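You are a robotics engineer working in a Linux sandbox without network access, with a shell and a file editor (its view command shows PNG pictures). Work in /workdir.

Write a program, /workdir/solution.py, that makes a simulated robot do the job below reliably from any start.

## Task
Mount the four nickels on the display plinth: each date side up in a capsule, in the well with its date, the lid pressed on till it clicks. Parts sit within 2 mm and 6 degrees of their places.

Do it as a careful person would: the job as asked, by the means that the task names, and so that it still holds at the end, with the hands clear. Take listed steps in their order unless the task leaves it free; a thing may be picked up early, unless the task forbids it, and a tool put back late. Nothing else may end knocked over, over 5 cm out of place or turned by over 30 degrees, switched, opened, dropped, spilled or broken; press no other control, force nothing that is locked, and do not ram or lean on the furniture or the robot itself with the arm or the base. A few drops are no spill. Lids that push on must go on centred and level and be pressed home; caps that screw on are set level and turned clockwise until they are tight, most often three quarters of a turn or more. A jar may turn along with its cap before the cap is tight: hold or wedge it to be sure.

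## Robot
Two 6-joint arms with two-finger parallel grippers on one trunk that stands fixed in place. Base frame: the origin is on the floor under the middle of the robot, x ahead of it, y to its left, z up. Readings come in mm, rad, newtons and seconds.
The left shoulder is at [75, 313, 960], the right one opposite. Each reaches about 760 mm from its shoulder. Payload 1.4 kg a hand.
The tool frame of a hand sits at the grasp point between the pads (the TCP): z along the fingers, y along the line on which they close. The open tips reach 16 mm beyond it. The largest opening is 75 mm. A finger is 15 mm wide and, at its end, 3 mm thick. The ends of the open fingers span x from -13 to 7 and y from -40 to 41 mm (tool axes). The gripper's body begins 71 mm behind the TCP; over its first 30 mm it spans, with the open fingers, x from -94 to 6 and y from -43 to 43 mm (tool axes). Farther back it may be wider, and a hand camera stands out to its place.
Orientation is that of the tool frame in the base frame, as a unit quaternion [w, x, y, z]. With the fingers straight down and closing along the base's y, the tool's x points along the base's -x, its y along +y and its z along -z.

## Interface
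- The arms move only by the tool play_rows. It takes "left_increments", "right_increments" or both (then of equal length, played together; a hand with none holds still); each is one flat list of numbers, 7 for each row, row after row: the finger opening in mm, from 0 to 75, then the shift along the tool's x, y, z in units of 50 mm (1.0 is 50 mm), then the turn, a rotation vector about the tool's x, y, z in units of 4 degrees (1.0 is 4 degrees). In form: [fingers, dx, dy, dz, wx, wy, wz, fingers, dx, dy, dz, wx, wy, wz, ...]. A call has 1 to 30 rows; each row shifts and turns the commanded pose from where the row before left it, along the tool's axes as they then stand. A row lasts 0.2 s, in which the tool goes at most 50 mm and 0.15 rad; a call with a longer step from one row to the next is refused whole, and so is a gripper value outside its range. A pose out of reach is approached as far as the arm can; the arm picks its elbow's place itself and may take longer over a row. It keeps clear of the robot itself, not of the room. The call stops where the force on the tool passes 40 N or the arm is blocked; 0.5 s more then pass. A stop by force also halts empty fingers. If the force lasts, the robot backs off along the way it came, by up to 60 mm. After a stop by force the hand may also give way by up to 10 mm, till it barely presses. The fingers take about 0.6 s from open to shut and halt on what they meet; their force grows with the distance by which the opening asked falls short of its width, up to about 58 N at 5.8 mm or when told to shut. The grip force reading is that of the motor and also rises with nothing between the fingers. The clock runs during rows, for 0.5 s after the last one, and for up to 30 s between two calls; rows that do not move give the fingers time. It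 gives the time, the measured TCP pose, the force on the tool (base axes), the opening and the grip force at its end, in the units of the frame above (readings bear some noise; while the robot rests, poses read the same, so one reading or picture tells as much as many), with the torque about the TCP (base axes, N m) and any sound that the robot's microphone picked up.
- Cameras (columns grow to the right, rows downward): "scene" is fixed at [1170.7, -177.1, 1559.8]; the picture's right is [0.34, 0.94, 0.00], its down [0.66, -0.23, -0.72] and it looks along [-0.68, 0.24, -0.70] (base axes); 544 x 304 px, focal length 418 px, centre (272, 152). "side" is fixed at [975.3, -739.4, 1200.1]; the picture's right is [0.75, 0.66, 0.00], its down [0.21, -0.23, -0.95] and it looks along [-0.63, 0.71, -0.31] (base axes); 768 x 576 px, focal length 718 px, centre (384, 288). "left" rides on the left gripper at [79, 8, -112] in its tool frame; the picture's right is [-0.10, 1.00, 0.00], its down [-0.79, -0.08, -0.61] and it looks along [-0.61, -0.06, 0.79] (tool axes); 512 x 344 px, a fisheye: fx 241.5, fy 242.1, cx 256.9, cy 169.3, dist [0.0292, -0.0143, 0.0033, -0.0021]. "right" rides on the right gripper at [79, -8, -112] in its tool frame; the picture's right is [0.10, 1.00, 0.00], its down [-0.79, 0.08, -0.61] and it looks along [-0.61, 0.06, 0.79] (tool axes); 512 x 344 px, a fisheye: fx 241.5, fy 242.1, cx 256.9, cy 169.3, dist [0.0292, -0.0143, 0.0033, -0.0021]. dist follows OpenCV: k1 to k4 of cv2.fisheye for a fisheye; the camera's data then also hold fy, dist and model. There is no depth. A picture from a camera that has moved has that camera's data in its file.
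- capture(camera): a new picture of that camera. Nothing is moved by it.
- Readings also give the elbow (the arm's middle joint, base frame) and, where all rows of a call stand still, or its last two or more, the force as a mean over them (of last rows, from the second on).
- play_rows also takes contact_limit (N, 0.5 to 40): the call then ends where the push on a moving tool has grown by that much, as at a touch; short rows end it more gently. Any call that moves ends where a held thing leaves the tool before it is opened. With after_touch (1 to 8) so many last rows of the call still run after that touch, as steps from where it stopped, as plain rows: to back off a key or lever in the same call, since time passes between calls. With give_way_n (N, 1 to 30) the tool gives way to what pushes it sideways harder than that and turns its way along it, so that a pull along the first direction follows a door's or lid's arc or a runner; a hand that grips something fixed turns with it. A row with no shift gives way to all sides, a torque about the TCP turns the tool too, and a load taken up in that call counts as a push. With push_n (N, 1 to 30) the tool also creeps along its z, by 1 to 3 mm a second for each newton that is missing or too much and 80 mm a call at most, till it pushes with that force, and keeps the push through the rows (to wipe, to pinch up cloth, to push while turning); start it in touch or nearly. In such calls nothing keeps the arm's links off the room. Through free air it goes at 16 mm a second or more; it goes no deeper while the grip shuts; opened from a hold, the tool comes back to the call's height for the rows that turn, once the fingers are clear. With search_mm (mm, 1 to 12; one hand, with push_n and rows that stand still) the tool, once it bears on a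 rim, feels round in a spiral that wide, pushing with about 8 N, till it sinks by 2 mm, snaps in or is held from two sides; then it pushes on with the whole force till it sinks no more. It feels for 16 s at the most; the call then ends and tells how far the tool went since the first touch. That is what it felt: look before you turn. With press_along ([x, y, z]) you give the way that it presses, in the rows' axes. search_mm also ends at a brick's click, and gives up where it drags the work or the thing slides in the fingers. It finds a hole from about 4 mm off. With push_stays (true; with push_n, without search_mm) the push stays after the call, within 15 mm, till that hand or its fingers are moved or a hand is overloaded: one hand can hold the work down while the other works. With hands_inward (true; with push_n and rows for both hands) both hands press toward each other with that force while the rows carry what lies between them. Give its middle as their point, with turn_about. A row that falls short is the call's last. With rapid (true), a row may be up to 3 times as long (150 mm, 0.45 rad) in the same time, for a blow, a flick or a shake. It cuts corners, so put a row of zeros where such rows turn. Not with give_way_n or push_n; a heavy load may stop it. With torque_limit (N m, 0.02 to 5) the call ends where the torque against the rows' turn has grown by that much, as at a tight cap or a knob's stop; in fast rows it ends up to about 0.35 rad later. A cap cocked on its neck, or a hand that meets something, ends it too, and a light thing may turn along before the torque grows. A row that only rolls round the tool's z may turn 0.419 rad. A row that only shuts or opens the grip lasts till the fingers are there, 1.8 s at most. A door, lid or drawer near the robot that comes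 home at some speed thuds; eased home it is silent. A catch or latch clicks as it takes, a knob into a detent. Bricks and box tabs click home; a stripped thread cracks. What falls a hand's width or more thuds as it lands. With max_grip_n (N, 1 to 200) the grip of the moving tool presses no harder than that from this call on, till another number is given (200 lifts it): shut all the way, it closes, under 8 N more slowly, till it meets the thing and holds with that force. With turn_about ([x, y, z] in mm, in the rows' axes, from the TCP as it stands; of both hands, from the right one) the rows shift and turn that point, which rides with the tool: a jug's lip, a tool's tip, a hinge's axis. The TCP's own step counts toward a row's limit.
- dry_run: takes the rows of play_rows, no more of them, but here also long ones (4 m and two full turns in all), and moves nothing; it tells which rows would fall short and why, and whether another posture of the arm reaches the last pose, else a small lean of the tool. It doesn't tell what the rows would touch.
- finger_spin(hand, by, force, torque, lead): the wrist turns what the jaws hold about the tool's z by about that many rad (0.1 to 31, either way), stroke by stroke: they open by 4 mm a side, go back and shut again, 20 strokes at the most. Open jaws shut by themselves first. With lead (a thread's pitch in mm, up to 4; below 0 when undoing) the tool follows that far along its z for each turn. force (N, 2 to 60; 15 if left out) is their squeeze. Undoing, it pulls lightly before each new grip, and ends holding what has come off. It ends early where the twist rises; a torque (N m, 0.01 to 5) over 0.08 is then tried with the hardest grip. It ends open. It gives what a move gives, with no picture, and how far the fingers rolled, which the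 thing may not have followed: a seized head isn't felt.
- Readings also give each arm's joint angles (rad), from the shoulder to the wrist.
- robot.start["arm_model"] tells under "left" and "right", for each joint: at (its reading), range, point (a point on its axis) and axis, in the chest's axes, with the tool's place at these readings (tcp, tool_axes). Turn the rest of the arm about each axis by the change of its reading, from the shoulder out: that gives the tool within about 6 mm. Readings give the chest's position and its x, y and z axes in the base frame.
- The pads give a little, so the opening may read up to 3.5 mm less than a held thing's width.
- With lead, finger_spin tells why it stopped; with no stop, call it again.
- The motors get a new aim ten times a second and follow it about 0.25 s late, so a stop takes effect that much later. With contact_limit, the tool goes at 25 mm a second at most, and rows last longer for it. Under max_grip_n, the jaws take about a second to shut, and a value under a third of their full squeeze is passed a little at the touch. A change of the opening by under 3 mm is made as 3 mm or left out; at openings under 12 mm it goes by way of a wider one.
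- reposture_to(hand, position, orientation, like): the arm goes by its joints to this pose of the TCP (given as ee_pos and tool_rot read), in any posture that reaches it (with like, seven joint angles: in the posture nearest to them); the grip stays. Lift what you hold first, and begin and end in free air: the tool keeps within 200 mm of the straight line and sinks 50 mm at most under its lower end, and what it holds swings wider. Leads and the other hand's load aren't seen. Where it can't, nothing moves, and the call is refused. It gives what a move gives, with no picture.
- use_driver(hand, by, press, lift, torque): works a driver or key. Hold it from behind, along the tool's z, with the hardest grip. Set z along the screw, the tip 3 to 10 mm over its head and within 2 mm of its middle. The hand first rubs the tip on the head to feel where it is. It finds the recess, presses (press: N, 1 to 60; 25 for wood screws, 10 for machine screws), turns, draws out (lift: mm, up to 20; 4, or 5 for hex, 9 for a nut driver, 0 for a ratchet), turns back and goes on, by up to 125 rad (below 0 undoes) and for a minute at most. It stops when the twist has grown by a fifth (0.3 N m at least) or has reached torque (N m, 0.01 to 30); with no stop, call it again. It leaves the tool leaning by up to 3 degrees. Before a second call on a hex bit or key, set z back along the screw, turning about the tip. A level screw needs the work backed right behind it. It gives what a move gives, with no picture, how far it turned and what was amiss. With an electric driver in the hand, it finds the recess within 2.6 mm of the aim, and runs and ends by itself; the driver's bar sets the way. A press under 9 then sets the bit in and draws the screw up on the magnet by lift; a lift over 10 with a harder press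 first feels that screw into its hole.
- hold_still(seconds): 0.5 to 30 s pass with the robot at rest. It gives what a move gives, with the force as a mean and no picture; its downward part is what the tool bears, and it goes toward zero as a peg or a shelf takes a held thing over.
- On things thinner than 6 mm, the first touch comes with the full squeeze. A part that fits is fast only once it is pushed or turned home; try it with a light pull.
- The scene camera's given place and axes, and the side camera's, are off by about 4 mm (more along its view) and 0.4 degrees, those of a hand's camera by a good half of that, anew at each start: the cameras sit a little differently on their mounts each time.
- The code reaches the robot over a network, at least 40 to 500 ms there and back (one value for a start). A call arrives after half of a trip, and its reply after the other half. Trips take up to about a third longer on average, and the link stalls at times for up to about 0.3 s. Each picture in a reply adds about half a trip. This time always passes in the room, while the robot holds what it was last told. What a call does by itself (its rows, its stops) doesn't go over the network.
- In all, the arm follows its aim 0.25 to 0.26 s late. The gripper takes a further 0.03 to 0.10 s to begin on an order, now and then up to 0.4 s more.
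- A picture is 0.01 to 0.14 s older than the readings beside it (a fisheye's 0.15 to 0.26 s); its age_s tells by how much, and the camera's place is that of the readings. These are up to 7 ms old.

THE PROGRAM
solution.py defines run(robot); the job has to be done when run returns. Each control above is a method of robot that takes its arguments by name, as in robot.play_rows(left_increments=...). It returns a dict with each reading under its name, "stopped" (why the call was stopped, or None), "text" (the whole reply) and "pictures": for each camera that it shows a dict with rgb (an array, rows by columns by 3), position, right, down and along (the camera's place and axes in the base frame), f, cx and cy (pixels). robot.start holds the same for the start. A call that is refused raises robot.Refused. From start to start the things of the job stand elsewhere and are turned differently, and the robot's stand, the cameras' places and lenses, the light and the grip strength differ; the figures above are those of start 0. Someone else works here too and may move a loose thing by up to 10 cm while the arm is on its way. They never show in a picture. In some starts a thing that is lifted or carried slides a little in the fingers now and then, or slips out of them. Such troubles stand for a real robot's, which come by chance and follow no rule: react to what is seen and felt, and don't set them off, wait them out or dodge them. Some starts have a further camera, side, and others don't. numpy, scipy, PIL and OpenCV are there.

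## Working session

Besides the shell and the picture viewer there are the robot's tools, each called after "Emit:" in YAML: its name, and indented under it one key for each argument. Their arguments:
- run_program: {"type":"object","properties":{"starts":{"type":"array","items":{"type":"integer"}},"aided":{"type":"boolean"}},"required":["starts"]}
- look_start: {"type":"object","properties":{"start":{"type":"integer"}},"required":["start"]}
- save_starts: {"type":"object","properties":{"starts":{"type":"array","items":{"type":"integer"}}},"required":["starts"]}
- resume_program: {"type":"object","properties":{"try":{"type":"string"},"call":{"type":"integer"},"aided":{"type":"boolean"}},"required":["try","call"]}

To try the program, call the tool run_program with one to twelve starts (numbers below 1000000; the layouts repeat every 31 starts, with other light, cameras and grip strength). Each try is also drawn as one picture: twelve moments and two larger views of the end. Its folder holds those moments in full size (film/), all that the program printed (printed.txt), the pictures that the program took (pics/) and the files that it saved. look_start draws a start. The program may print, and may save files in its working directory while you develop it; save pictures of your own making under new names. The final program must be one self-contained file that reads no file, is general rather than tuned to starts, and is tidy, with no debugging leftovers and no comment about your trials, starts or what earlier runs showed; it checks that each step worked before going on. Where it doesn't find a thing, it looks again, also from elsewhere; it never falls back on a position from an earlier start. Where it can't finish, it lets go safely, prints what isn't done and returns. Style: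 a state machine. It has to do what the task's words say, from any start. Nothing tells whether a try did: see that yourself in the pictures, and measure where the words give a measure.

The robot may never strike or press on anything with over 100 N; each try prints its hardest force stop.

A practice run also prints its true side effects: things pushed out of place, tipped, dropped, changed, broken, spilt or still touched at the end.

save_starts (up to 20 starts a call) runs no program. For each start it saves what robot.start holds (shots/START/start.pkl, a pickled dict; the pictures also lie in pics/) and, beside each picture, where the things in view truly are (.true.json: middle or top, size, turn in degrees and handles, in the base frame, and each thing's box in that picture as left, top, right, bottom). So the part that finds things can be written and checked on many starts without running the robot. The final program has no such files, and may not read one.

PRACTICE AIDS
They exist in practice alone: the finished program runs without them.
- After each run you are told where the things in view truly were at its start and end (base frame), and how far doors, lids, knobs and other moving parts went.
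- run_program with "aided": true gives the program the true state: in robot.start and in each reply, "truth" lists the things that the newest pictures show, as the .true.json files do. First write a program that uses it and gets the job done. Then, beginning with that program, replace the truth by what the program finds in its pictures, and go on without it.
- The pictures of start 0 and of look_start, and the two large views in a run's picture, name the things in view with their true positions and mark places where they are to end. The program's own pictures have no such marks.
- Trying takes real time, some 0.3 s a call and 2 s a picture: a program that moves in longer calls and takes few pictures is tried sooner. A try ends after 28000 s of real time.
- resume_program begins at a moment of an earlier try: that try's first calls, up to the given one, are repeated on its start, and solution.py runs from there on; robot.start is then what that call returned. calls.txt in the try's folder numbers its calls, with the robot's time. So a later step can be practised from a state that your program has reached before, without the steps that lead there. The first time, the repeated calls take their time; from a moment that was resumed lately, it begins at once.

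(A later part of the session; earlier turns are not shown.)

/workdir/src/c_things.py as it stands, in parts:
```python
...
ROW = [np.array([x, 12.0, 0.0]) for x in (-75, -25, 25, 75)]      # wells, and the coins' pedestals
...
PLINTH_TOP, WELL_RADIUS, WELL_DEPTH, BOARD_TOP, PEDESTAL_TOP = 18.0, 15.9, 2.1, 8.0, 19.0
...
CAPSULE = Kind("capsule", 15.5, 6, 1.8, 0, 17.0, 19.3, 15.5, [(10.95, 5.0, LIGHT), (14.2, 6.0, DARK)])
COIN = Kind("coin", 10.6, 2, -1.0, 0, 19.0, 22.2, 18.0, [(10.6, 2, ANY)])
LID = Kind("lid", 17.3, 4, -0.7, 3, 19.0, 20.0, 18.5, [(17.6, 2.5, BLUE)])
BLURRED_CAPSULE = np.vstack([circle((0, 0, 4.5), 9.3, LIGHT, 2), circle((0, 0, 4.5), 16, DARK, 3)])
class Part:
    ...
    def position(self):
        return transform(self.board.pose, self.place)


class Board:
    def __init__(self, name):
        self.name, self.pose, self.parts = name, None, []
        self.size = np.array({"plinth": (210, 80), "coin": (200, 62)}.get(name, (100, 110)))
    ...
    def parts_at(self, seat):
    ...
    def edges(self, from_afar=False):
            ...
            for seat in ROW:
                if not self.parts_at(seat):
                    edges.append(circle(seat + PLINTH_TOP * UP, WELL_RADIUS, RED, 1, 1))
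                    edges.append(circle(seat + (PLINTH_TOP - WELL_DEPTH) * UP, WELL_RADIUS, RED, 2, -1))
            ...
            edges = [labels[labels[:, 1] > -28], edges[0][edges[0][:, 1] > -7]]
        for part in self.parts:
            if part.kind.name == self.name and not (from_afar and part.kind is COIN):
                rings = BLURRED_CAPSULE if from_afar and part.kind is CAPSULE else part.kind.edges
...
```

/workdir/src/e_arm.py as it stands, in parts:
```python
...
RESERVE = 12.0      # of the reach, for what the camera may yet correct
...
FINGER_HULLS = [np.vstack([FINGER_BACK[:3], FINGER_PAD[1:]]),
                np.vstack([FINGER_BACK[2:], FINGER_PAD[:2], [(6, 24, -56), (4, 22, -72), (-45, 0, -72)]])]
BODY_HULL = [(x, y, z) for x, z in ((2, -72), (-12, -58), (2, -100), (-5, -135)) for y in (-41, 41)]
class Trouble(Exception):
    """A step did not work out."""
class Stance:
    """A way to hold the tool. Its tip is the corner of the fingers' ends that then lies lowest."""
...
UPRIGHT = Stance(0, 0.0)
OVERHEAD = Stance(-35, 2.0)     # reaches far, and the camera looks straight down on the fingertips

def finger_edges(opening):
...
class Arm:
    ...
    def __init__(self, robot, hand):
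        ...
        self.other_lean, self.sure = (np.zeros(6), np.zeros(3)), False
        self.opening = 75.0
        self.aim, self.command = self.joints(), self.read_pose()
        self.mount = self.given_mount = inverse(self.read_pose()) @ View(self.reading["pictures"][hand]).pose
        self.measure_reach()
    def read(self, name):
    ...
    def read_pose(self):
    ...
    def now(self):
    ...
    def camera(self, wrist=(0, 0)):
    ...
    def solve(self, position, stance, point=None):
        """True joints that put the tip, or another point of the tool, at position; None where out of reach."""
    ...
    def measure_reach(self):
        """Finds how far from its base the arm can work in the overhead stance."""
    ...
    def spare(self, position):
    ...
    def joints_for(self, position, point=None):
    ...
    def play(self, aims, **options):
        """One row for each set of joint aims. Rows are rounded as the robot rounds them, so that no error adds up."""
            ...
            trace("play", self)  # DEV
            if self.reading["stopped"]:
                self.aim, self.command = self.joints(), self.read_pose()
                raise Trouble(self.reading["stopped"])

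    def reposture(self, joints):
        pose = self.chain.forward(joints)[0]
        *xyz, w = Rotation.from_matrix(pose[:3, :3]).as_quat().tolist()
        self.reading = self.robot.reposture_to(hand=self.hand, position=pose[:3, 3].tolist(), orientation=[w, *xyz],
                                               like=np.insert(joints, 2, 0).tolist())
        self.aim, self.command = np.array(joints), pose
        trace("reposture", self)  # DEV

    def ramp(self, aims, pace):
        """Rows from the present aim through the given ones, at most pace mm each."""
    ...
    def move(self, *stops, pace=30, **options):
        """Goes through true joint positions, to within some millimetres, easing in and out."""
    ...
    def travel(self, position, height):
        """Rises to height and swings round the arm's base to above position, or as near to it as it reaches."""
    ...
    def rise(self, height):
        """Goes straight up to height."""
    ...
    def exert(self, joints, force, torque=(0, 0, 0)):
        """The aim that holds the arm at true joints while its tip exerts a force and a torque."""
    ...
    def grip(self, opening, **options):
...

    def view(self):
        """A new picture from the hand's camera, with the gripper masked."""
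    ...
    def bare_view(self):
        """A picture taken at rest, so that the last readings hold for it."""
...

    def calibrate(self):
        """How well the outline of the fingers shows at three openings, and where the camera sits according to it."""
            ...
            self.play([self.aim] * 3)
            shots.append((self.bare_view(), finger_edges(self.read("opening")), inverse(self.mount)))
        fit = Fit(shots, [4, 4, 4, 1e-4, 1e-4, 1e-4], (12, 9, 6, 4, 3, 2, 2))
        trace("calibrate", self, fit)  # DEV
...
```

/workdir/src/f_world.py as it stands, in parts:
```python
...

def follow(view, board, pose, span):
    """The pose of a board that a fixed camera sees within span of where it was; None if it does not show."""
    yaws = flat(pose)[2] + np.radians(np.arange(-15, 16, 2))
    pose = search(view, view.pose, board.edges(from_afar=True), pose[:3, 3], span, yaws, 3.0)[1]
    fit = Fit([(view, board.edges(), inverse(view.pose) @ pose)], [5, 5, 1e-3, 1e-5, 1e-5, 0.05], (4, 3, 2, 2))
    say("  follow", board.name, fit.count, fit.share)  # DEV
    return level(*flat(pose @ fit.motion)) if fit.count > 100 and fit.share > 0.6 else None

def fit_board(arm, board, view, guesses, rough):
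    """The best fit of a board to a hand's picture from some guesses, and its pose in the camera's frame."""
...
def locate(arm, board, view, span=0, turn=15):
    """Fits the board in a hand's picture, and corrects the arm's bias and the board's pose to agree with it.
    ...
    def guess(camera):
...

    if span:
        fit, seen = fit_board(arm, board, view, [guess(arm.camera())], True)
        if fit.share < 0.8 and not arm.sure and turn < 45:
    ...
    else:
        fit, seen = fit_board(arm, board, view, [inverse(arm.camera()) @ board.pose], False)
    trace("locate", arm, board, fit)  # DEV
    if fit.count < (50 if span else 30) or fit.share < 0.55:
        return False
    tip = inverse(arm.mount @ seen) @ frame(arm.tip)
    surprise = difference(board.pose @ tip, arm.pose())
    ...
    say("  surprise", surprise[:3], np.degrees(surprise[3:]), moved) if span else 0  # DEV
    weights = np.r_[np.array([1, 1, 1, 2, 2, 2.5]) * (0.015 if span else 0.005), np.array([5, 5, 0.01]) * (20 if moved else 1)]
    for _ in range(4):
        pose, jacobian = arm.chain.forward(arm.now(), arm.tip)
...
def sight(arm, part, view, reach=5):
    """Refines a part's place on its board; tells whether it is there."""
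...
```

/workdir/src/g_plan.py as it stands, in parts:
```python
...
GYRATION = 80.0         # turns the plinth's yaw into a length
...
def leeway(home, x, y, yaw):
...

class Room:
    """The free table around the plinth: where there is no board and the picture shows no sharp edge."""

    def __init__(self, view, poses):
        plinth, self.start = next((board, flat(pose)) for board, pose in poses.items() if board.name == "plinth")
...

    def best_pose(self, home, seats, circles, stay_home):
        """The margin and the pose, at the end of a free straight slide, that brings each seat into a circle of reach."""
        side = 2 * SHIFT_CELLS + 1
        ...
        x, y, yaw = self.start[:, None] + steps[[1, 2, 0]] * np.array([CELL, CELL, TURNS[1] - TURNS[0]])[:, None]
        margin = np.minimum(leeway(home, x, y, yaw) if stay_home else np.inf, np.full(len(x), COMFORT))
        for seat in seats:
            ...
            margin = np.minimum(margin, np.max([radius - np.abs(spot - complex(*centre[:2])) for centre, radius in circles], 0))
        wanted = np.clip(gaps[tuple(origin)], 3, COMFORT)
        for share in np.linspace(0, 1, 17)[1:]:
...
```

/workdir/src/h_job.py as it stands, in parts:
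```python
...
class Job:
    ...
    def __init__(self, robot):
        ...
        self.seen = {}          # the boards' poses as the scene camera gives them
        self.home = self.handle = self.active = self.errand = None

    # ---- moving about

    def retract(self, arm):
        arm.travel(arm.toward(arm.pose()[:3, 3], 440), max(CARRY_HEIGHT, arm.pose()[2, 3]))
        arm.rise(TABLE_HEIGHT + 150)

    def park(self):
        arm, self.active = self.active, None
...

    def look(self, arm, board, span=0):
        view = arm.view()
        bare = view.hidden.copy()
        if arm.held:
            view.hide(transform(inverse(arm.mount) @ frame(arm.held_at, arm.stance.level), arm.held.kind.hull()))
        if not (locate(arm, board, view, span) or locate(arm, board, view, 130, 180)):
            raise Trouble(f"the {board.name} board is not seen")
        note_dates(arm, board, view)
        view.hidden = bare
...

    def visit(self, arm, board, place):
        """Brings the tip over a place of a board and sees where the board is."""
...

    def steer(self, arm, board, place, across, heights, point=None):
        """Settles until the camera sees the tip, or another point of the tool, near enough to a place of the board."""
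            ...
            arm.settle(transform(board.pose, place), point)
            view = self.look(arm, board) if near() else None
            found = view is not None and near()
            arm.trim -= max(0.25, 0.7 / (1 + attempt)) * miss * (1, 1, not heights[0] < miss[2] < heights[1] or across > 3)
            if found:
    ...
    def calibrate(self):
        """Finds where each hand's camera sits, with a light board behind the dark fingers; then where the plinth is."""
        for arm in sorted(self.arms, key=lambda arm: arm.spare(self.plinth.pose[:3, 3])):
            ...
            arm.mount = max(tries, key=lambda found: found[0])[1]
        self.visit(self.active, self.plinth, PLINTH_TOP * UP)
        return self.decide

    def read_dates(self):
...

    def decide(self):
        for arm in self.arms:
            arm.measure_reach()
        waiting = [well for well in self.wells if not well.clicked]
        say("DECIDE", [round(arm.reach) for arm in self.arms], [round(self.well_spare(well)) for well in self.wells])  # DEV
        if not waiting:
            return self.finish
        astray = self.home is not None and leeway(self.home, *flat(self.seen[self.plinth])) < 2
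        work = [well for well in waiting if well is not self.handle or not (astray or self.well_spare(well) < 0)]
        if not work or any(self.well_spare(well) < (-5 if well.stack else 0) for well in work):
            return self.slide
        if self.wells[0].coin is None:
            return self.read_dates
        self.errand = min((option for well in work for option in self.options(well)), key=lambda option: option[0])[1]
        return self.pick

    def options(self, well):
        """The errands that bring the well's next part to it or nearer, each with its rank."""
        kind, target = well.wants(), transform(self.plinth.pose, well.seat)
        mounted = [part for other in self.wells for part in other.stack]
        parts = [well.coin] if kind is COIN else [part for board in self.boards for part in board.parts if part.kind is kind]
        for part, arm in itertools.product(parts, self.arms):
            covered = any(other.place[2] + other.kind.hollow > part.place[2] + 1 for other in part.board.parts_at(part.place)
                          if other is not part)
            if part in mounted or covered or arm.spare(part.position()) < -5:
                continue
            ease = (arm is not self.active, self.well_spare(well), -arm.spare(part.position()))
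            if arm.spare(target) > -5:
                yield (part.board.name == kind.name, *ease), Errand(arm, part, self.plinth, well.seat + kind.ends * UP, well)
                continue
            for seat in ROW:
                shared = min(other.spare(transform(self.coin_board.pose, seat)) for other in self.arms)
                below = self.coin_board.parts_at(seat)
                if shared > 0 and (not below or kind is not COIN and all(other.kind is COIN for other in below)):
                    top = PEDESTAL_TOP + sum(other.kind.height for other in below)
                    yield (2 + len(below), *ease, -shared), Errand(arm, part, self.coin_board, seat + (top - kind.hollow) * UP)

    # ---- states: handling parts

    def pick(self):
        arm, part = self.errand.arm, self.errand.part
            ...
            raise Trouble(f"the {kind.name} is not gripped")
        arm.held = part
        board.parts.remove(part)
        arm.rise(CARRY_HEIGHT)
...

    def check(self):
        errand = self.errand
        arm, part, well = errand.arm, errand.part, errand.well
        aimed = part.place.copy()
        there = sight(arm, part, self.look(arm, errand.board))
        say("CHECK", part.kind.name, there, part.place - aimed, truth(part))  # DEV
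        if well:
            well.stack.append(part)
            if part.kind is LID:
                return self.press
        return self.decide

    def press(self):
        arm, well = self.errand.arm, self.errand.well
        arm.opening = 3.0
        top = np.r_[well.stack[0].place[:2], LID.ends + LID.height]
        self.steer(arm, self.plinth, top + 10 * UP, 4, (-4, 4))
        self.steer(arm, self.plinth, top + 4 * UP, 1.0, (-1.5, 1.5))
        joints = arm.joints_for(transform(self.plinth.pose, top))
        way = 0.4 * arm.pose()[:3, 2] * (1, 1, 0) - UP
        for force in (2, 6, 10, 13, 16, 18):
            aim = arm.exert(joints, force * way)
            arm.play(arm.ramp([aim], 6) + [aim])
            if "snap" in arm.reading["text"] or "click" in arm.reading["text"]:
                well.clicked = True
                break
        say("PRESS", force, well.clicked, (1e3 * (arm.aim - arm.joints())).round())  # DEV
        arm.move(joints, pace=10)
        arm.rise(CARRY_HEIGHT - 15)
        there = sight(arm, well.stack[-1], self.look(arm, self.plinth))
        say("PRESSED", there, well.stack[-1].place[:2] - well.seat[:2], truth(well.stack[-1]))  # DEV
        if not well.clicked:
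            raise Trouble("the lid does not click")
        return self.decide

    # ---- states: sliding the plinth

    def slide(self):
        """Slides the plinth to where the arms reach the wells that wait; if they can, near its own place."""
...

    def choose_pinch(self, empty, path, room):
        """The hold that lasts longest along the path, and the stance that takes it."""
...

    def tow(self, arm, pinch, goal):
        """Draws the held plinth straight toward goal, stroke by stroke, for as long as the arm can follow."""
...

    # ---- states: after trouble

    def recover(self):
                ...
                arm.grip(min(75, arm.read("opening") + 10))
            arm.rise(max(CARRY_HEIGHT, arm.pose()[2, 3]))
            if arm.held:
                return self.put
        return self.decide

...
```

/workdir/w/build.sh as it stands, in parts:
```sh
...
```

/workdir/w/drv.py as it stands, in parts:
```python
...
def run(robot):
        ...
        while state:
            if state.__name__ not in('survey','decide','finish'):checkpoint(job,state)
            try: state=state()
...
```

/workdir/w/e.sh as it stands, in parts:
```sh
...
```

```bash
cd /workdir/w; python - <<'E'
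from ed import *
# ---- arm
sub('e_arm.py','''OVERHEAD = Stance(-35, 2.0)     # reaches far, and the camera looks straight down on the fingertips''',
'''OVERHEAD = Stance(-26, 2.0)     # reaches far and looks down on the fingertips; more tilt brings the gripper's heel too low''')
sub('e_arm.py','''        self.opening = 75.0
        self.aim,''','''        self.opening, self.clicked, self.adrift = 75.0, False, False
        self.aim,''')
sub('e_arm.py','''            if self.reading["stopped"]:
                self.aim, self.command = self.joints(), self.read_pose()
''','''            self.clicked |= any(sound in self.reading["text"].partition("heard")[2] for sound in ("snap", "click"))
            if self.reading["stopped"]:
                self.aim, self.command, self.adrift = self.joints(), self.read_pose(), True
''')
sub('e_arm.py','''    def reposture(self, joints):
        pose = self.chain.forward(joints)[0]
''','''    def realign(self):
        """After a stop the robot's commanded pose is known only roughly; this sets it anew. Needs free air."""
        if not self.adrift:
            return
        pose = self.chain.forward(self.aim)[0]
''')
sub('e_arm.py','''like=np.insert(joints, 2, 0).tolist())
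        self.aim, self.command = np.array(joints), pose
''','''like=np.insert(self.aim, 2, 0).tolist())
        self.command, self.adrift = pose, False
''')
between('e_arm.py','    def view(self):','    def calibrate(self):','''    def picture(self):
        reply = self.robot.capture(camera=self.hand)
        trace("picture", self, reply)  # DEV
        return View(reply["pictures"][self.hand])

    def view(self):
        """A picture with the gripper masked, taken at rest so that the last readings hold for it."""
        view = self.picture()
        for _ in range(2):
            if length((view.pose @ inverse(self.given_mount) - self.read_pose())[:3, 3]) > 1.5:
                say("  restless")  # DEV
                self.play([self.aim] * 3)
                view = self.picture()
        for hull in self.gripper():
            view.hide(transform(inverse(self.mount), hull))
        return view

    def gripper(self):
        """Convex pieces of the gripper, in the tool's frame."""
        return [(hull + (0, self.read("opening") / 2, 0)) * (1, side, 1) for hull in FINGER_HULLS for side in (-1, 1)] + [BODY_HULL]

    def limbs(self):
        """Convex pieces that hold the whole arm, in the base frame."""
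        tool, cube = self.pose((0, 0, 0)), np.array([*itertools.product((-1, 1), repeat=3)])
        spine = [self.base, self.read("elbow"), transform(tool, (-44, 0, -210)), transform(tool, (-44, 0, -100))]
        links = [np.vstack([start + 35 * cube, end + 35 * cube]) for start, end in zip(spine, spine[1:])]
        return links + [transform(tool, hull) for hull in self.gripper() + [(0, 0, -85) + cube * (90, 40, 25)]]

''')
sub('e_arm.py','''            shots.append((self.bare_view(), finger_edges(self.read("opening")), inverse(self.mount)))
''','''            shots.append((self.picture(), finger_edges(self.read("opening")), inverse(self.mount)))
        self.given_mount = inverse(self.read_pose()) @ shots[-1][0].pose
''')
# ---- things
sub('c_things.py','''                if not self.parts_at(seat):
''','''                there = [part for part in self.parts_at(seat) if part.kind is not COIN]
                if there:
                    edges.append(there[-1].edges(from_afar))
                else:
''')
sub('c_things.py','''        return transform(self.board.pose, self.place)
''','''        return transform(self.board.pose, self.place)

    def edges(self, from_afar):
        """Its outlines in the frame of its board."""
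        return (BLURRED_CAPSULE if from_afar and self.kind is CAPSULE else self.kind.edges)[::2] + np.r_[self.place, np.zeros(8)]
''')
between('c_things.py','''        for part in self.parts:
            if part.kind.name == self.name and''',None,'''        own = [part for part in self.parts if part.kind.name == self.name and not (from_afar and part.kind is COIN)]
        return np.vstack(edges + [part.edges(from_afar) for part in own])
''')
# ---- world
sub('f_world.py','''fit_board(arm, board, view, [guess(arm.camera())], True)''','''fit_board(arm, board, view, [guess(arm.camera()), expected], True)''')
sub('f_world.py','''    if span:
        fit, seen''','''    expected = inverse(arm.camera()) @ board.pose
    if span:
        fit, seen''')
sub('f_world.py','[inverse(arm.camera()) @ board.pose], False)','[expected], False)')
sub('f_world.py','''    if fit.count < (50 if span else 30) or fit.share < 0.55:
        return False
''','')
sub('f_world.py','''    weights = np.r_[np.array([1, 1, 1, 2, 2, 2.5]) * (0.015 if span else 0.005), np.array([5, 5, 0.01]) * (20 if moved else 1)]
''','''    if fit.count < (70 if moved else 30) or fit.share < (0.7 if moved or fit.count < 60 else 0.55):
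        return False
    looseness = 20 if moved else 0.3 if arm.stance.tilt > 0 else 1
    weights = np.r_[np.array([1, 1, 1, 2, 2, 2.5]) * (0.015 if span else 0.005), np.array([5, 5, 0.01]) * looseness]
''')
sub('f_world.py','''def follow(view, board, pose, span):
    """The pose of a board that a fixed camera sees within span of where it was; None if it does not show."""
    yaws = flat(pose)[2] + np.radians(np.arange(-15, 16, 2))
''','''def follow(view, board, pose, span, turn):
    """The pose of a board that a fixed camera sees within span and turn degrees of pose; None if it does not show."""
    yaws = flat(pose)[2] + np.radians(np.arange(-turn, turn + 1, 2))
''')
sub('f_world.py','if fit.count > 100 and fit.share > 0.6 else None','if fit.count > 70 and fit.share > 0.6 else None')
# ---- plan
between('g_plan.py','class Room:','''    def __init__(self, view, poses)''','''class Need:
    """What a slide is for: to bring each of some seats into a circle of reach, with the plinth at home or anywhere."""

    def __init__(self, seats, circles, home, stay_home):
        self.seats, self.circles, self.home, self.stay_home = seats, circles, home, stay_home

    def margin(self, x, y, yaw):
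        margin = np.minimum(leeway(self.home, x, y, yaw) if self.stay_home else np.inf, np.full_like(x, COMFORT))
        for seat in self.seats:
            spot = x + 1j * y + np.exp(1j * yaw) * complex(*seat[:2])
            margin = np.minimum(margin, np.max([radius - np.abs(spot - complex(*centre[:2])) for centre, radius in self.circles], 0))
        return margin


class Room:
    """The free table around the plinth: where there is no board and the picture shows no sharp edge."""

''')
sub('g_plan.py','''    def best_pose(self, home, seats, circles, stay_home):
        """The margin and the pose, at the end of a free straight slide, that brings each seat into a circle of reach."""''',
'''    def best_pose(self, need):
        """The margin and the pose, at the end of a free straight slide, that meets a need best."""''')
between('g_plan.py','''        margin = np.minimum(leeway(home, x, y, yaw) if stay_home''','''        wanted = ''','''        margin, home = need.margin(x, y, yaw), need.home
''')
# ---- job
sub('h_job.py','''        arm.rise(TABLE_HEIGHT + 150)
''','''        arm.rise(TABLE_HEIGHT + 150)
        arm.realign()
''')
between('h_job.py','    def visit(','    def steer(','''    def find(self, arm, board):
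        """Looks for a board from high above and from several sides."""
        arm.rise(HIGH)
        for offset in ((0, 70, 0), (-70, 0, 0), (0, -70, 0)):
            arm.travel(board.pose[:3, 3] + np.multiply(offset, (1, arm.side, 1)), HIGH + 20)
            if locate(arm, board, arm.view(), 150, 90 if board.labels else 44):
                return
        raise Trouble(f"the {board.name} board is not seen")

    def visit(self, arm, board, place):
        """Brings the tip over a place of a board and sees where the board is."""
        for _ in range(5):
            expected, low = transform(board.pose, place), arm.sure
            arm.travel(expected, CARRY_HEIGHT if low else HIGH)
            view = self.look(arm, board, 110)
            if view is None:
                self.find(arm, board)
            elif low and length(transform(board.pose, place) - expected) < 25:
                return view
        raise Trouble(f"the {board.name} board is not seen steadily")

''')
sub('h_job.py','''    def look(self, arm, board, span=0):
''','''    def look(self, arm, board, span=0):
        """A hand's picture in which the board has been located; None if it is not there."""
''')
sub('h_job.py','''        if not (locate(arm, board, view, span) or locate(arm, board, view, 130, 180)):
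            raise Trouble(f"the {board.name} board is not seen")
''','''        if not (locate(arm, board, view, span) or not span and locate(arm, board, view, 15, 3)):
            return None
''')
sub('h_job.py','''            view = self.look(arm, board) if near() else None
            found = view is not None and near()
''','''            found = near()
            if found:
                view = self.look(arm, board)
                if view is None:
                    raise Trouble(f"the {board.name} board is no longer seen")
                found = near()
''')
between('h_job.py','    def decide(self):','    # ---- states: handling','''    def decide(self):
        for arm in self.arms:
            arm.measure_reach()
        waiting = [well for well in self.wells if not well.clicked]
        say("DECIDE", [round(arm.reach) for arm in self.arms], [round(self.well_spare(well)) for well in self.wells])  # DEV
        if not waiting:
            return self.finish
        least = -9 if self.slides or any(well.stack for well in waiting) else 0
        astray = self.home is not None and leeway(self.home, *flat(self.seen[self.plinth])) < 3
        work = [well for well in waiting if well is not self.handle or not (astray or self.well_spare(well) < least)]
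        if not work or any(self.well_spare(well) < least for well in work):
            return self.slide
        if self.wells[0].coin is None:
            return self.read_dates
        options = [option for well in work for option in self.options(well)]
        if not options:
            raise Trouble("the parts that are left are out of reach")
        self.errand = min(options, key=lambda option: option[0])[1]
        return self.pick if self.errand.well is None or self.errand.well.wants() else self.press

    def reaching(self, position):
        """The arms that reach a position with ease, else the one that just does."""
        return [arm for arm in self.arms if arm.spare(position) >= np.clip(self.spare(position), -RESERVE, 0)]

    def options(self, well):
        """The errands that bring the well's next part to it or nearer, each with its rank."""
        kind, workers = well.wants(), self.reaching(transform(self.plinth.pose, well.seat))
        if kind is None:
            yield from (((-1, arm is not self.active), Errand(arm, well.stack[-1], self.plinth, well.seat, well)) for arm in workers)
        mounted = [part for other in self.wells for part in other.stack]
        for part in [well.coin] if kind is COIN else [part for board in self.boards for part in board.parts if part.kind is kind]:
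            if part in mounted or any(other.place[2] + other.kind.hollow > part.place[2] + 1
                                      for other in part.board.parts_at(part.place) if other is not part):
                continue
            for arm in self.reaching(part.position()):
                ease = (arm is not self.active, self.well_spare(well), -arm.spare(part.position()))
                if arm in workers:
                    yield (part.board.name == kind.name, *ease), Errand(arm, part, self.plinth, well.seat + kind.ends * UP, well)
                    continue
                for seat in ROW:
                    shared = min(other.spare(transform(self.coin_board.pose, seat)) for other in self.arms)
                    below = self.coin_board.parts_at(seat)
                    if shared > 0 and (not below or kind is not COIN and all(other.kind is COIN for other in below)):
                        top = PEDESTAL_TOP + sum(other.kind.height for other in below)
                        yield (2 + len(below), *ease, -shared), Errand(arm, part, self.coin_board, seat + (top - kind.hollow) * UP)

''')
sub('h_job.py','''        arm.held = part
        board''','''        arm.held, arm.clicked = part, False
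        board''')
between('h_job.py','    def check(self):','    # ---- states: sliding','''    def check(self):
        errand = self.errand
        arm, part, well = errand.arm, errand.part, errand.well
        aimed = part.place.copy()
        there = sight(arm, part, self.look(arm, errand.board) or self.visit(arm, errand.board, part.place))
        say("CHECK", part.kind.name, there, part.place - aimed, truth(part))  # DEV
        if well:
            well.stack.append(part)
            self.slides = 0
        return self.press if well and part.kind is LID else self.decide

    def press(self):
        arm, well = self.errand.arm, self.errand.well
        top = np.r_[well.stack[0].place[:2], LID.ends + LID.height]
        if arm is not self.active or length(arm.pose()[:3, 3] - transform(self.plinth.pose, top)) > 40:
            self.ready(arm, OVERHEAD)
            self.visit(arm, self.plinth, top)
        arm.opening = 3.0
        self.steer(arm, self.plinth, top + 7 * UP, 1.5, (-2.5, 2.5))
        joints = arm.joints_for(transform(self.plinth.pose, top))
        way = 0.4 * arm.pose()[:3, 2] * (1, 1, 0) - UP
        for force in (1, 6, 10, 13, 16, 19, 22):
            aim = arm.exert(joints, force * way)
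            arm.play(arm.ramp([aim], 6) + [aim])
            if arm.clicked and force > 12:
                break
        well.clicked = arm.clicked
        say("PRESS", force, well.clicked, (1e3 * (arm.aim - arm.joints())).round())  # DEV
        arm.move(joints, pace=10)
        arm.rise(CARRY_HEIGHT - 15)
        there = sight(arm, well.stack[-1], self.look(arm, self.plinth) or self.visit(arm, self.plinth, top))
        say("PRESSED", there, well.stack[-1].place[:2] - well.seat[:2], truth(well.stack[-1]))  # DEV
        if not well.clicked:
            raise Trouble("the lid does not click")
        return self.decide

''')
between('h_job.py','    def slide(self):','    def choose_pinch(','''    def overview(self):
        """Parks the arms and follows the boards with the scene camera. The plinth's own place moves with it when another moves it."""
        self.park()
        view = self.picture("scene")
        for board in self.boards:
            pose = follow(view, board, self.seen[board], 25, 6) 
            pose = follow(view, board, self.seen[board], 140, 44) if pose is None else pose
            if pose is not None:
                if board is self.plinth and self.home is not None and length((pose - self.seen[board])[:, 3]) > 25:
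                    self.home = self.home + flat(pose) - flat(self.seen[board])
                self.seen[board] = pose
        return view

    def slide(self):
        """Slides the plinth to where the arms reach the wells that wait; if they can, near its own place."""
        plinth = self.plinth
        self.slides += 1
        room = Room(self.overview(), self.seen)
        self.home = room.start if self.home is None else self.home
        offset = room.start - flat(plinth.pose)
        circles = [(arm.base[:2] + offset[:2], arm.reach) for arm in self.arms]
        waiting = [well for well in self.wells if not well.clicked]
        empty = [well for well in waiting if not well.stack]
        need = Need([well.seat for well in waiting], circles, self.home, True)
        margin, goal = room.best_pose(need)
        if margin < 6 and len(waiting) > 1:
            self.handle = self.handle or max(empty, key=lambda well: self.spare(transform(level(*self.home), well.seat)))
            need = Need([well.seat for well in waiting if well is not self.handle], circles, self.home, False)
            margin, goal = room.best_pose(need)
        say("SLIDE", margin, (goal - room.start) * (1, 1, 57.3), "offset", offset)  # DEV
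        if margin < -5 or self.slides > 8:
            raise Trouble("the plinth cannot be slid into reach")
        pinch, stance = self.choose_pinch(empty, [level(*pose - offset) for pose in np.linspace(room.start, goal, 7)], room)
        arm = pinch.arm
        self.ready(arm, stance)
        arm.opening = pinch.width + 20
        self.visit(arm, plinth, pinch.place)
        self.steer(arm, plinth, pinch.place + 16 * UP, 4, (-4, 4))
        self.steer(arm, plinth, pinch.place + 6 * UP, 2.5, (-2, 2))
        aim = arm.exert(arm.joints_for(transform(plinth.pose, pinch.place)), -1.5 * UP)
        arm.play(arm.ramp([aim], 6) + [aim])
        arm.grip(0, max_grip_n=45)
        say("PINCH", arm.hand, pinch.place, pinch.width, np.degrees(stance.tilt), stance.roll, arm.read("opening"))  # DEV
        try:
            self.tow(arm, pinch, goal, lambda pose: need.margin(*pose) > min(margin - 2, 9))
            arm.move(arm.now(), pace=10)
            arm.grip(pinch.width + 14)
        except Trouble as trouble:
            print(f"The hold on the plinth ended early: {trouble}")
            say("TOW", trouble)  # DEV
            arm.grip(arm.read("opening") + 14)
        arm.rise(CARRY_HEIGHT)
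        home, self.home = self.home, None
        self.overview()
        self.home, plinth.pose = home, level(*flat(self.seen[plinth]) - offset)
        say("SLID", need.margin(*flat(self.seen[plinth])), leeway(home, *flat(self.seen[plinth])))  # DEV
        return self.slide if need.margin(*flat(self.seen[plinth])) < min(margin - 5, 4) else self.inspect

''')
between('h_job.py','    def tow(self','    # ---- states: after trouble','''    def tow(self, arm, pinch, goal, enough):
        """Draws the held plinth straight toward goal, stroke by stroke, until it is far enough or the arm cannot follow."""
        def left():
            gap = goal - flat(self.seen[self.plinth])
            return np.r_[gap[:2], GYRATION * wrap(gap[2])]

        plinth, pull, whole, height, blind = self.plinth, 4.0, left(), arm.pose()[2, 3], 0
        for _ in range(int(length(whole) / 7) + 8):
            before, seen, hand = left(), self.seen[plinth], arm.pose()
            if enough(flat(seen)) or length(before) < 3 or blind > 3 or not -7 < arm.read("opening") - pinch.width < 4:
                break
            step = before - whole * max(0, (before @ whole / length(whole) - STROKE) / length(whole))
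            way = step / length(step)
            target = level(*flat(plinth.pose) + step / (1, 1, GYRATION)) @ inverse(plinth.pose) @ hand
            joints = arm.chain.solve(frame((*target[:2, 3], height), tool_turn(heading(target[:3, 2]), arm.stance.tilt)),
                                     arm.now(), arm.tip)
            if joints is None or not arm.chain.allows(joints - arm.bias, 0.2):
                break
            force = pull * way * (1, 1, 0)
            torque = (pull * GYRATION * way[2] + np.cross(plinth.pose[:3, 3] - hand[:3, 3], force)[2]) * UP
            aim = arm.exert(joints, force - 0.7 * UP, torque)
            arm.play(arm.ramp([aim], 8) + [aim])
            carried = [level(*pose[:2, 3], heading(pose[:3, 2])) for pose in (arm.pose(), hand)]
            expected = level(*flat(seen) + flat(carried[0] @ inverse(carried[1]) @ plinth.pose) - flat(plinth.pose))
            view = self.picture("scene")
            for hull in arm.limbs():
                view.hide(transform(inverse(view.pose), hull))
            found = follow(view, plinth, expected, 22, 10)
            self.seen[plinth], blind = (expected, blind + 1) if found is None else (found, 0)
            plinth.pose = level(*flat(plinth.pose) + flat(self.seen[plinth]) - flat(seen))
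            say("TOW", pull, step, before - left(), "blind", blind, (flat(expected) - flat(self.seen[plinth])) * (1, 1, 80),  # DEV
                "z", arm.pose()[2, 3] - height, (1e3 * (arm.aim - arm.joints())).round())  # DEV
            pull = np.clip(pull + 0.08 * (step - (before - left())) @ way + 0.4 * (length(before - left()) < 2), 2, 8.5)

''')
sub('h_job.py','''        self.visit(self.active, self.plinth, PLINTH_TOP * UP)
        return self.decide
''','''        return self.inspect

    def inspect(self):
        """Sees with a hand's camera where the plinth lies for the arms."""
        arm = max(self.arms, key=lambda arm: arm.spare(self.plinth.pose[:3, 3]))
        self.ready(arm, OVERHEAD)
        arm.opening = 75.0
        self.visit(arm, self.plinth, PLINTH_TOP * UP)
        return self.decide
''')
sub('h_job.py','; then where the plinth is."""','."""')
sub('h_job.py','''self.active = self.errand = None
''','''self.active = self.errand = None
        self.slides = 0         # since a part was last mounted
''')
sub('h_job.py','''            arm.rise(max(CARRY_HEIGHT, arm.pose()[2, 3]))
''','''            arm.rise(max(CARRY_HEIGHT, arm.pose()[2, 3]))
            if arm.adrift:
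                self.retract(arm)
''')
E
sed -i 's/25, 6) $/25, 6)/' ../src/h_job.py; sed -i "s/'survey','decide','finish'/'survey','decide','finish','calibrate'/" drv.py; sh mk.sh; python -c "import lib"; python - <<'E'
from off import *
from common import start
job=pickle.load(open('/workdir/runs/024_start2/job24.pkl','rb'))
L=load('024');P=[e for e in L if e['kind']=='picture']
import json
e=[p for p in P if 'scene' in p['reply']['pictures']][4];print(e['n'])
pl=[x for x in L[:L.index(e) if 0 else [i for i,x in enumerate(L) if x is e][0]] if x['kind']=='play'][-1]
arm=job.arms[0];c=arm.chain
tool=pl['tool'];print(c.points,c.tool,transform(inverse(c.tool),c.points))
E
```

```text
18
[[  60.06  300.29  919.2 ]
 [  75.26  287.28  960.1 ]
 [ 110.55  257.08 1220.  ]
 [ 299.12   95.94 1266.2 ]
 [ 330.01   69.53 1192.8 ]
 [ 300.12   94.64 1156.9 ]] [[  -1.      0.01    0.01  256.82]
 [   0.01    1.     -0.02   92.55]
 [  -0.01   -0.02   -1.   1025.7 ]
 [   0.      0.      0.      1.  ]] [[ 198.39  208.54  101.82]
 [ 182.91  194.9    61.23]
 [ 146.11  160.31 -197.91]
 [ -43.53   -0.61 -240.3 ]
 [ -74.18  -25.56 -166.29]
 [ -43.97    0.01 -130.99]]
```

```bash
cd /workdir/w; sed -i 's/(-44, 0, -210)/(-44, 0, -240)/' ../src/e_arm.py; sh mk.sh; nproc
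```

```text
2
```

Emit:
run_program:
  starts: [124,138,152,146]
  aided: true

```text
start 124: the program ran to its end; ended at 402 s after 191 calls; force stops 0; side effects: capsule lid is still touched; picture: runs/028_start124/film.png
truly, at the start (base frame, mm): display plinth middle [652.0, 91.0, 769.0], turned 21.0 degrees; coin capsule middle [542.0, 348.0, 780.0], turned -94.0 degrees; old nickel middle [434.0, 136.0, 780.0], turned -116.0 degrees; coin capsule middle [538.0, 292.0, 780.0], turned -94.0 degrees; dark war nickel middle [440.0, 37.0, 780.0], turned -91.0 degrees; coin capsule middle [601.0, 344.0, 780.0], turned -94.0 degrees; shiny nickel middle [430.0, 186.0, 780.0], turned -66.0 degrees; coin capsule middle [598.0, 288.0, 780.0], turned -94.0 degrees; modern nickel middle [437.0, 86.0, 780.0], turned -41.0 degrees; capsule lid middle [408.0, -99.0, 781.0], turned -58.0 degrees; capsule lid middle [438.0, -147.0, 781.0], turned -58.0 degrees; capsule lid middle [459.0, -68.0, 781.0], turned -58.0 degrees; capsule lid middle [489.0, -115.0, 781.0], turned -58.0 degrees; lid board middle [448.0, -107.0, 771.0], turned -58.0 degrees; capsule board middle [570.0, 318.0, 768.0], turned -94.0 degrees
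truly, at the end (base frame, mm): display plinth middle [581.0, 102.0, 769.0], turned 36.0 degrees; coin capsule middle [542.0, 348.0, 780.0], turned -94.0 degrees; old nickel middle [433.0, 137.0, 780.0], turned -116.0 degrees; coin capsule middle [634.0, 155.0, 778.0], turned -108.0 degrees; dark war nickel middle [440.0, 37.0, 780.0], turned -91.0 degrees; coin capsule middle [601.0, 344.0, 780.0], turned -94.0 degrees; shiny nickel middle [430.0, 187.0, 780.0], turned -66.0 degrees; coin capsule middle [598.0, 288.0, 780.0], turned -94.0 degrees; modern nickel middle [634.0, 155.0, 779.0], turned -28.0 degrees; capsule lid middle [634.0, 155.0, 783.0], turned -23.0 degrees; capsule lid middle [437.0, -147.0, 781.0], turned -59.0 degrees; capsule lid middle [459.0, -68.0, 781.0], turned -58.0 degrees; capsule lid middle [488.0, -115.0, 781.0], turned -59.0 degrees; coin case lid middle [719.0, 285.0, 785.0], turned to -0.0 degrees (shut 0.0, open 105.0); coin case middle [720.0, 285.0, 770.0], turned -90.0 degrees; nickel middle [752.0, 269.0, 773.0], turned -70.0 degrees
truly, parts that move: scale tare button slides from 0 (shut) to 2 (open) mm: -0 at the start, -0 to -0 on the way, -0 at the end; coin case lid turns from 0 (shut) to 105 (open) degrees: -0 at the start, -0 to -0 on the way, -0 at the end; scale power button slides from 0 (shut) to 2 (open) mm: -0 at the start, -0 to -0 on the way, -0 at the end
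put the plinth board is no longer seen
put the plinth board is no longer seen
put the plinth board is no longer seen
put the plinth board is no longer seen

start 138: the program ran to its end; ended at 1199 s after 594 calls; force stops 0; side effects: none; picture: runs/028_start138/film.png
truly, at the start (base frame, mm): display plinth middle [612.0, 26.0, 769.0], turned -177.0 degrees; coin capsule middle [532.0, 251.0, 780.0], turned -101.0 degrees; old nickel middle [427.0, 156.0, 780.0], turned -111.0 degrees; coin capsule middle [521.0, 196.0, 780.0], turned -101.0 degrees; dark war nickel middle [442.0, 58.0, 780.0], turned -86.0 degrees; coin capsule middle [591.0, 239.0, 780.0], turned -101.0 degrees; shiny nickel middle [419.0, 206.0, 780.0], turned -61.0 degrees; coin capsule middle [580.0, 184.0, 780.0], turned -101.0 degrees; modern nickel middle [434.0, 107.0, 780.0], turned -36.0 degrees; capsule lid middle [520.0, -96.0, 781.0], turned -117.0 degrees; capsule lid middle [495.0, -146.0, 781.0], turned -117.0 degrees; capsule lid middle [574.0, -123.0, 781.0], turned -117.0 degrees; capsule lid middle [548.0, -173.0, 781.0], turned -117.0 degrees
truly, at the end (base frame, mm): display plinth middle [590.0, 3.0, 769.0], turned -175.0 degrees; coin capsule middle [566.0, -10.0, 778.0], turned -133.0 degrees; old nickel middle [665.0, -3.0, 779.0], turned -134.0 degrees; coin capsule middle [615.0, -6.0, 778.0], turned -128.0 degrees; dark war nickel middle [615.0, -6.0, 779.0], turned -87.0 degrees; coin capsule middle [516.0, -15.0, 778.0], turned -126.0 degrees; shiny nickel middle [565.0, -10.0, 779.0], turned -76.0 degrees; coin capsule middle [665.0, -3.0, 778.0], turned -139.0 degrees; modern nickel middle [516.0, -15.0, 779.0], turned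 -38.0 degrees; capsule lid middle [566.0, -10.0, 781.0], turned -110.0 degrees; capsule lid middle [615.0, -6.0, 781.0], turned -108.0 degrees; capsule lid middle [516.0, -15.0, 781.0], turned -104.0 degrees; capsule lid middle [665.0, -3.0, 781.0], turned -106.0 degrees; find board middle [418.0, 131.0, 769.0], turned -81.0 degrees; lid board middle [534.0, -135.0, 771.0], turned -117.0 degrees; capsule board middle [556.0, 218.0, 768.0], turned -101.0 degrees
truly, parts that move: scale tare button slides from 0 (shut) to 2 (open) mm: -0 at the start, -0 to -0 on the way, -0 at the end; coin case lid turns from 0 (shut) to 105 (open) degrees: -0 at the start, -0 to -0 on the way, -0 at the end; scale power button slides from 0 (shut) to 2 (open) mm: -0 at the start, -0 to -0 on the way, -0 at the end

start 152: the program ran to its end; ended at 1354 s after 660 calls; force stops 0; side effects: none; picture: runs/028_start152/film.png
truly, at the start (base frame, mm): display plinth middle [668.0, -15.0, 769.0], turned -96.0 degrees; coin capsule middle [493.0, 297.0, 780.0], turned -80.0 degrees; old nickel middle [491.0, 95.0, 780.0], turned -104.0 degrees; coin capsule middle [502.0, 242.0, 780.0], turned -80.0 degrees; dark war nickel middle [519.0, -1.0, 780.0], turned -79.0 degrees; coin capsule middle [552.0, 307.0, 780.0], turned -80.0 degrees; shiny nickel middle [477.0, 143.0, 780.0], turned -54.0 degrees; coin capsule middle [561.0, 252.0, 780.0], turned -80.0 degrees; modern nickel middle [505.0, 47.0, 780.0], turned -29.0 degrees; capsule lid middle [406.0, -118.0, 781.0], turned -70.0 degrees; capsule lid middle [425.0, -171.0, 781.0], turned -70.0 degrees; capsule lid middle [462.0, -98.0, 781.0], turned -70.0 degrees; capsule lid middle [481.0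, -150.0, 781.0], turned -70.0 degrees; lid board middle [443.0, -134.0, 771.0], turned -70.0 degrees; find board middle [487.0, 68.0, 769.0], turned -74.0 degrees; capsule board middle [527.0, 274.0, 768.0], turned -80.0 degrees
truly, at the end (base frame, mm): display plinth middle [628.0, -27.0, 769.0], turned -118.0 degrees; coin capsule middle [673.0, 34.0, 778.0], turned -125.0 degrees; old nickel middle [672.0, 33.0, 779.0], turned -123.0 degrees; coin capsule middle [650.0, -11.0, 778.0], turned -140.0 degrees; dark war nickel middle [649.0, -11.0, 779.0], turned -111.0 degrees; coin capsule middle [627.0, -54.0, 778.0], turned -155.0 degrees; shiny nickel middle [627.0, -54.0, 779.0], turned -102.0 degrees; coin capsule middle [604.0, -98.0, 778.0], turned -126.0 degrees; modern nickel middle [604.0, -98.0, 779.0], turned -52.0 degrees; capsule lid middle [650.0, -11.0, 781.0], turned -93.0 degrees; capsule lid middle [673.0, 34.0, 781.0], turned -87.0 degrees; capsule lid middle [604.0, -98.0, 782.0], turned -72.0 degrees; capsule lid middle [627.0, -54.0, 781.0], turned -97.0 degrees; lid board middle [443.0, -134.0, 771.0], turned -70.0 degrees; capsule board middle [527.0, 274.0, 768.0], turned -80.0 degrees; find board middle [486.0, 68.0, 769.0], turned -74.0 degrees
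truly, parts that move: coin case lid turns from 0 (shut) to 105 (open) degrees: -0 at the start, -0 to -0 on the way, -0 at the end; scale power button slides from 0 (shut) to 2 (open) mm: -0 at the start, -0 to -0 on the way, -0 at the end; scale tare button slides from 0 (shut) to 2 (open) mm: -0 at the start, -0 to -0 on the way, -0 at the end

start 146: the program ran to its end; ended at 630 s after 339 calls; force stops 0; side effects: none; picture: runs/028_start146/film.png
truly, at the start (base frame, mm): display plinth middle [464.0, 5.0, 769.0], turned -101.0 degrees; coin capsule middle [381.0, 225.0, 780.0], turned -77.0 degrees; old nickel middle [325.0, 48.0, 780.0], turned -125.0 degrees; coin capsule middle [394.0, 170.0, 780.0], turned -77.0 degrees; dark war nickel middle [317.0, -52.0, 780.0], turned -100.0 degrees; coin capsule middle [440.0, 238.0, 780.0], turned -77.0 degrees; shiny nickel middle [329.0, 98.0, 780.0], turned -75.0 degrees; coin capsule middle [452.0, 184.0, 780.0], turned -77.0 degrees; modern nickel middle [321.0, -2.0, 780.0], turned -50.0 degrees; capsule lid middle [427.0, -179.0, 781.0], turned -88.0 degrees; capsule lid middle [429.0, -235.0, 781.0], turned -88.0 degrees; capsule lid middle [487.0, -178.0, 781.0], turned -88.0 degrees; capsule lid middle [489.0, -234.0, 781.0], turned -88.0 degrees; find board middle [311.0, 24.0, 769.0], turned -95.0 degrees; capsule board middle [417.0, 204.0, 768.0], turned -77.0 degrees; lid board middle [458.0, -206.0, 771.0], turned -88.0 degrees
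truly, at the end (base frame, mm): display plinth middle [464.0, 5.0, 769.0], turned -101.0 degrees; coin capsule middle [480.0, 28.0, 778.0], turned -92.0 degrees; old nickel middle [489.0, 77.0, 779.0], turned -103.0 degrees; coin capsule middle [471.0, -21.0, 778.0], turned -91.0 degrees; dark war nickel middle [480.0, 28.0, 779.0], turned -80.0 degrees; coin capsule middle [489.0, 77.0, 778.0], turned -91.0 degrees; shiny nickel middle [471.0, -21.0, 779.0], turned -74.0 degrees; coin capsule middle [461.0, -70.0, 778.0], turned -97.0 degrees; modern nickel middle [461.0, -70.0, 779.0], turned -37.0 degrees; capsule lid middle [471.0, -21.0, 781.0], turned -68.0 degrees; capsule lid middle [480.0, 28.0, 781.0], turned -56.0 degrees; capsule lid middle [461.0, -70.0, 781.0], turned -75.0 degrees; capsule lid middle [489.0, 77.0, 781.0], turned -57.0 degrees; capsule board middle [417.0, 204.0, 768.0], turned -77.0 degrees; lid board middle [458.0, -206.0, 771.0], turned -88.0 degrees; find board middle [311.0, 25.0, 769.0], turned -95.0 degrees
truly, parts that move: scale tare button slides from 0 (shut) to 2 (open) mm: -0 at the start, -0 to -0 on the way, -0 at the end; coin case lid turns from 0 (shut) to 105 (open) degrees: -0 at the start, -0 to -0 on the way, -0 at the end; scale power button slides from 0 (shut) to 2 (open) mm: -0 at the start, -0 to -0 on the way, -0 at the end
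```

```bash
cd /workdir/w; for d in ../runs/028*; do f=$d/out.txt; echo $d $(grep -ac "^  play" $f) $(grep -ac "^  picture" $f) $(grep -ac restless $f) $(stat -c %y $f); done; sh e.sh 028 | grep -a "==\|TROUBLE\|CRASH\|SLID\|DATES\|TOW [a-z]\|DONE" | cut -c1-200
```

```text
../runs/028_start124 133 58 0 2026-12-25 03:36:25.372296454 +0000
../runs/028_start138 412 182 1 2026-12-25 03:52:45.263740717 +0000
../runs/028_start146 222 117 0 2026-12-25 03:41:44.595032100 +0000
../runs/028_start152 462 198 0 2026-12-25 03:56:15.597393799 +0000
== /workdir/runs/028_start124
@24/8 SLIDE 11.98 [-72. 8. 15.] offset [8.28 -12.55 -0.02]
@24/22 SLID 10.88 -21.4
@67/26 DATES (1, 3, 0, 2) 0.23998356 [0.92 0.93 0.94 0.91] [1.02 1.12 1.2 1.16 1.11 1.08 1.09 1.09]
@144/48 TROUBLE put the plinth board is no longer seen (8 [0.41 -0.5 -0.68])
@156/51 TROUBLE put the plinth board is no longer seen (3 [-0.46 0.13 -1.52])
@163/54 TROUBLE put the plinth board is no longer seen (11 [-0.88 0.22 -1.15])
@178/57 TROUBLE put the plinth board is no longer seen (10 [0.52 -0.13 -0.84])
== /workdir/runs/028_start138
@23/8 SLIDE 9.31 [-132. -48. 33.] offset [11.47 -5.5 -0.01]
@23/17 SLID -79.82 25.08
@55/18 SLIDE 6.76 [-100. -36. -3.] offset [11.48 -5.49 -0.01]
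@55/36 SLID 8.85 -82.46
@105/43 DATES (1, 3, 0, 2) 0.28517842 [0.9 0.93 0.94 0.85] [1.07 1.28 1.31 1.25 1.11 1.09 1.09 1.09]
@439/136 SLIDE 12.0 [128. 28. -3.] offset [17.35 1.35 -0.01]
@439/148 SLID 12.0 17.68
@580/181 DONE
== /workdir/runs/028_start146
@24/13 DATES (1, 3, 0, 2) 0.258353 [0.94 0.92 0.92 0.92] [1.21 1.17 1.17 1.14 1.13 1.14 1.11 1.09]
@327/116 DONE
== /workdir/runs/028_start152
@23/8 SLIDE 12.0 [-96. -136. 0.] offset [-0.85 -2.9 -0.01]
@23/28 SLID 10.8 -114.59
@80/32 DATES (1, 3, 0, 2) 0.30956292 [0.94 0.94 0.93 0.91] [1.12 1.18 1.12 1.02 1.14 1.17 1.2 1.2 ]
@493/147 SLIDE 8.37 [56. 120. -21.] offset [-2.91 -9.03 -0.01]
@493/162 SLID 7.73 9.0
@645/197 DONE
```

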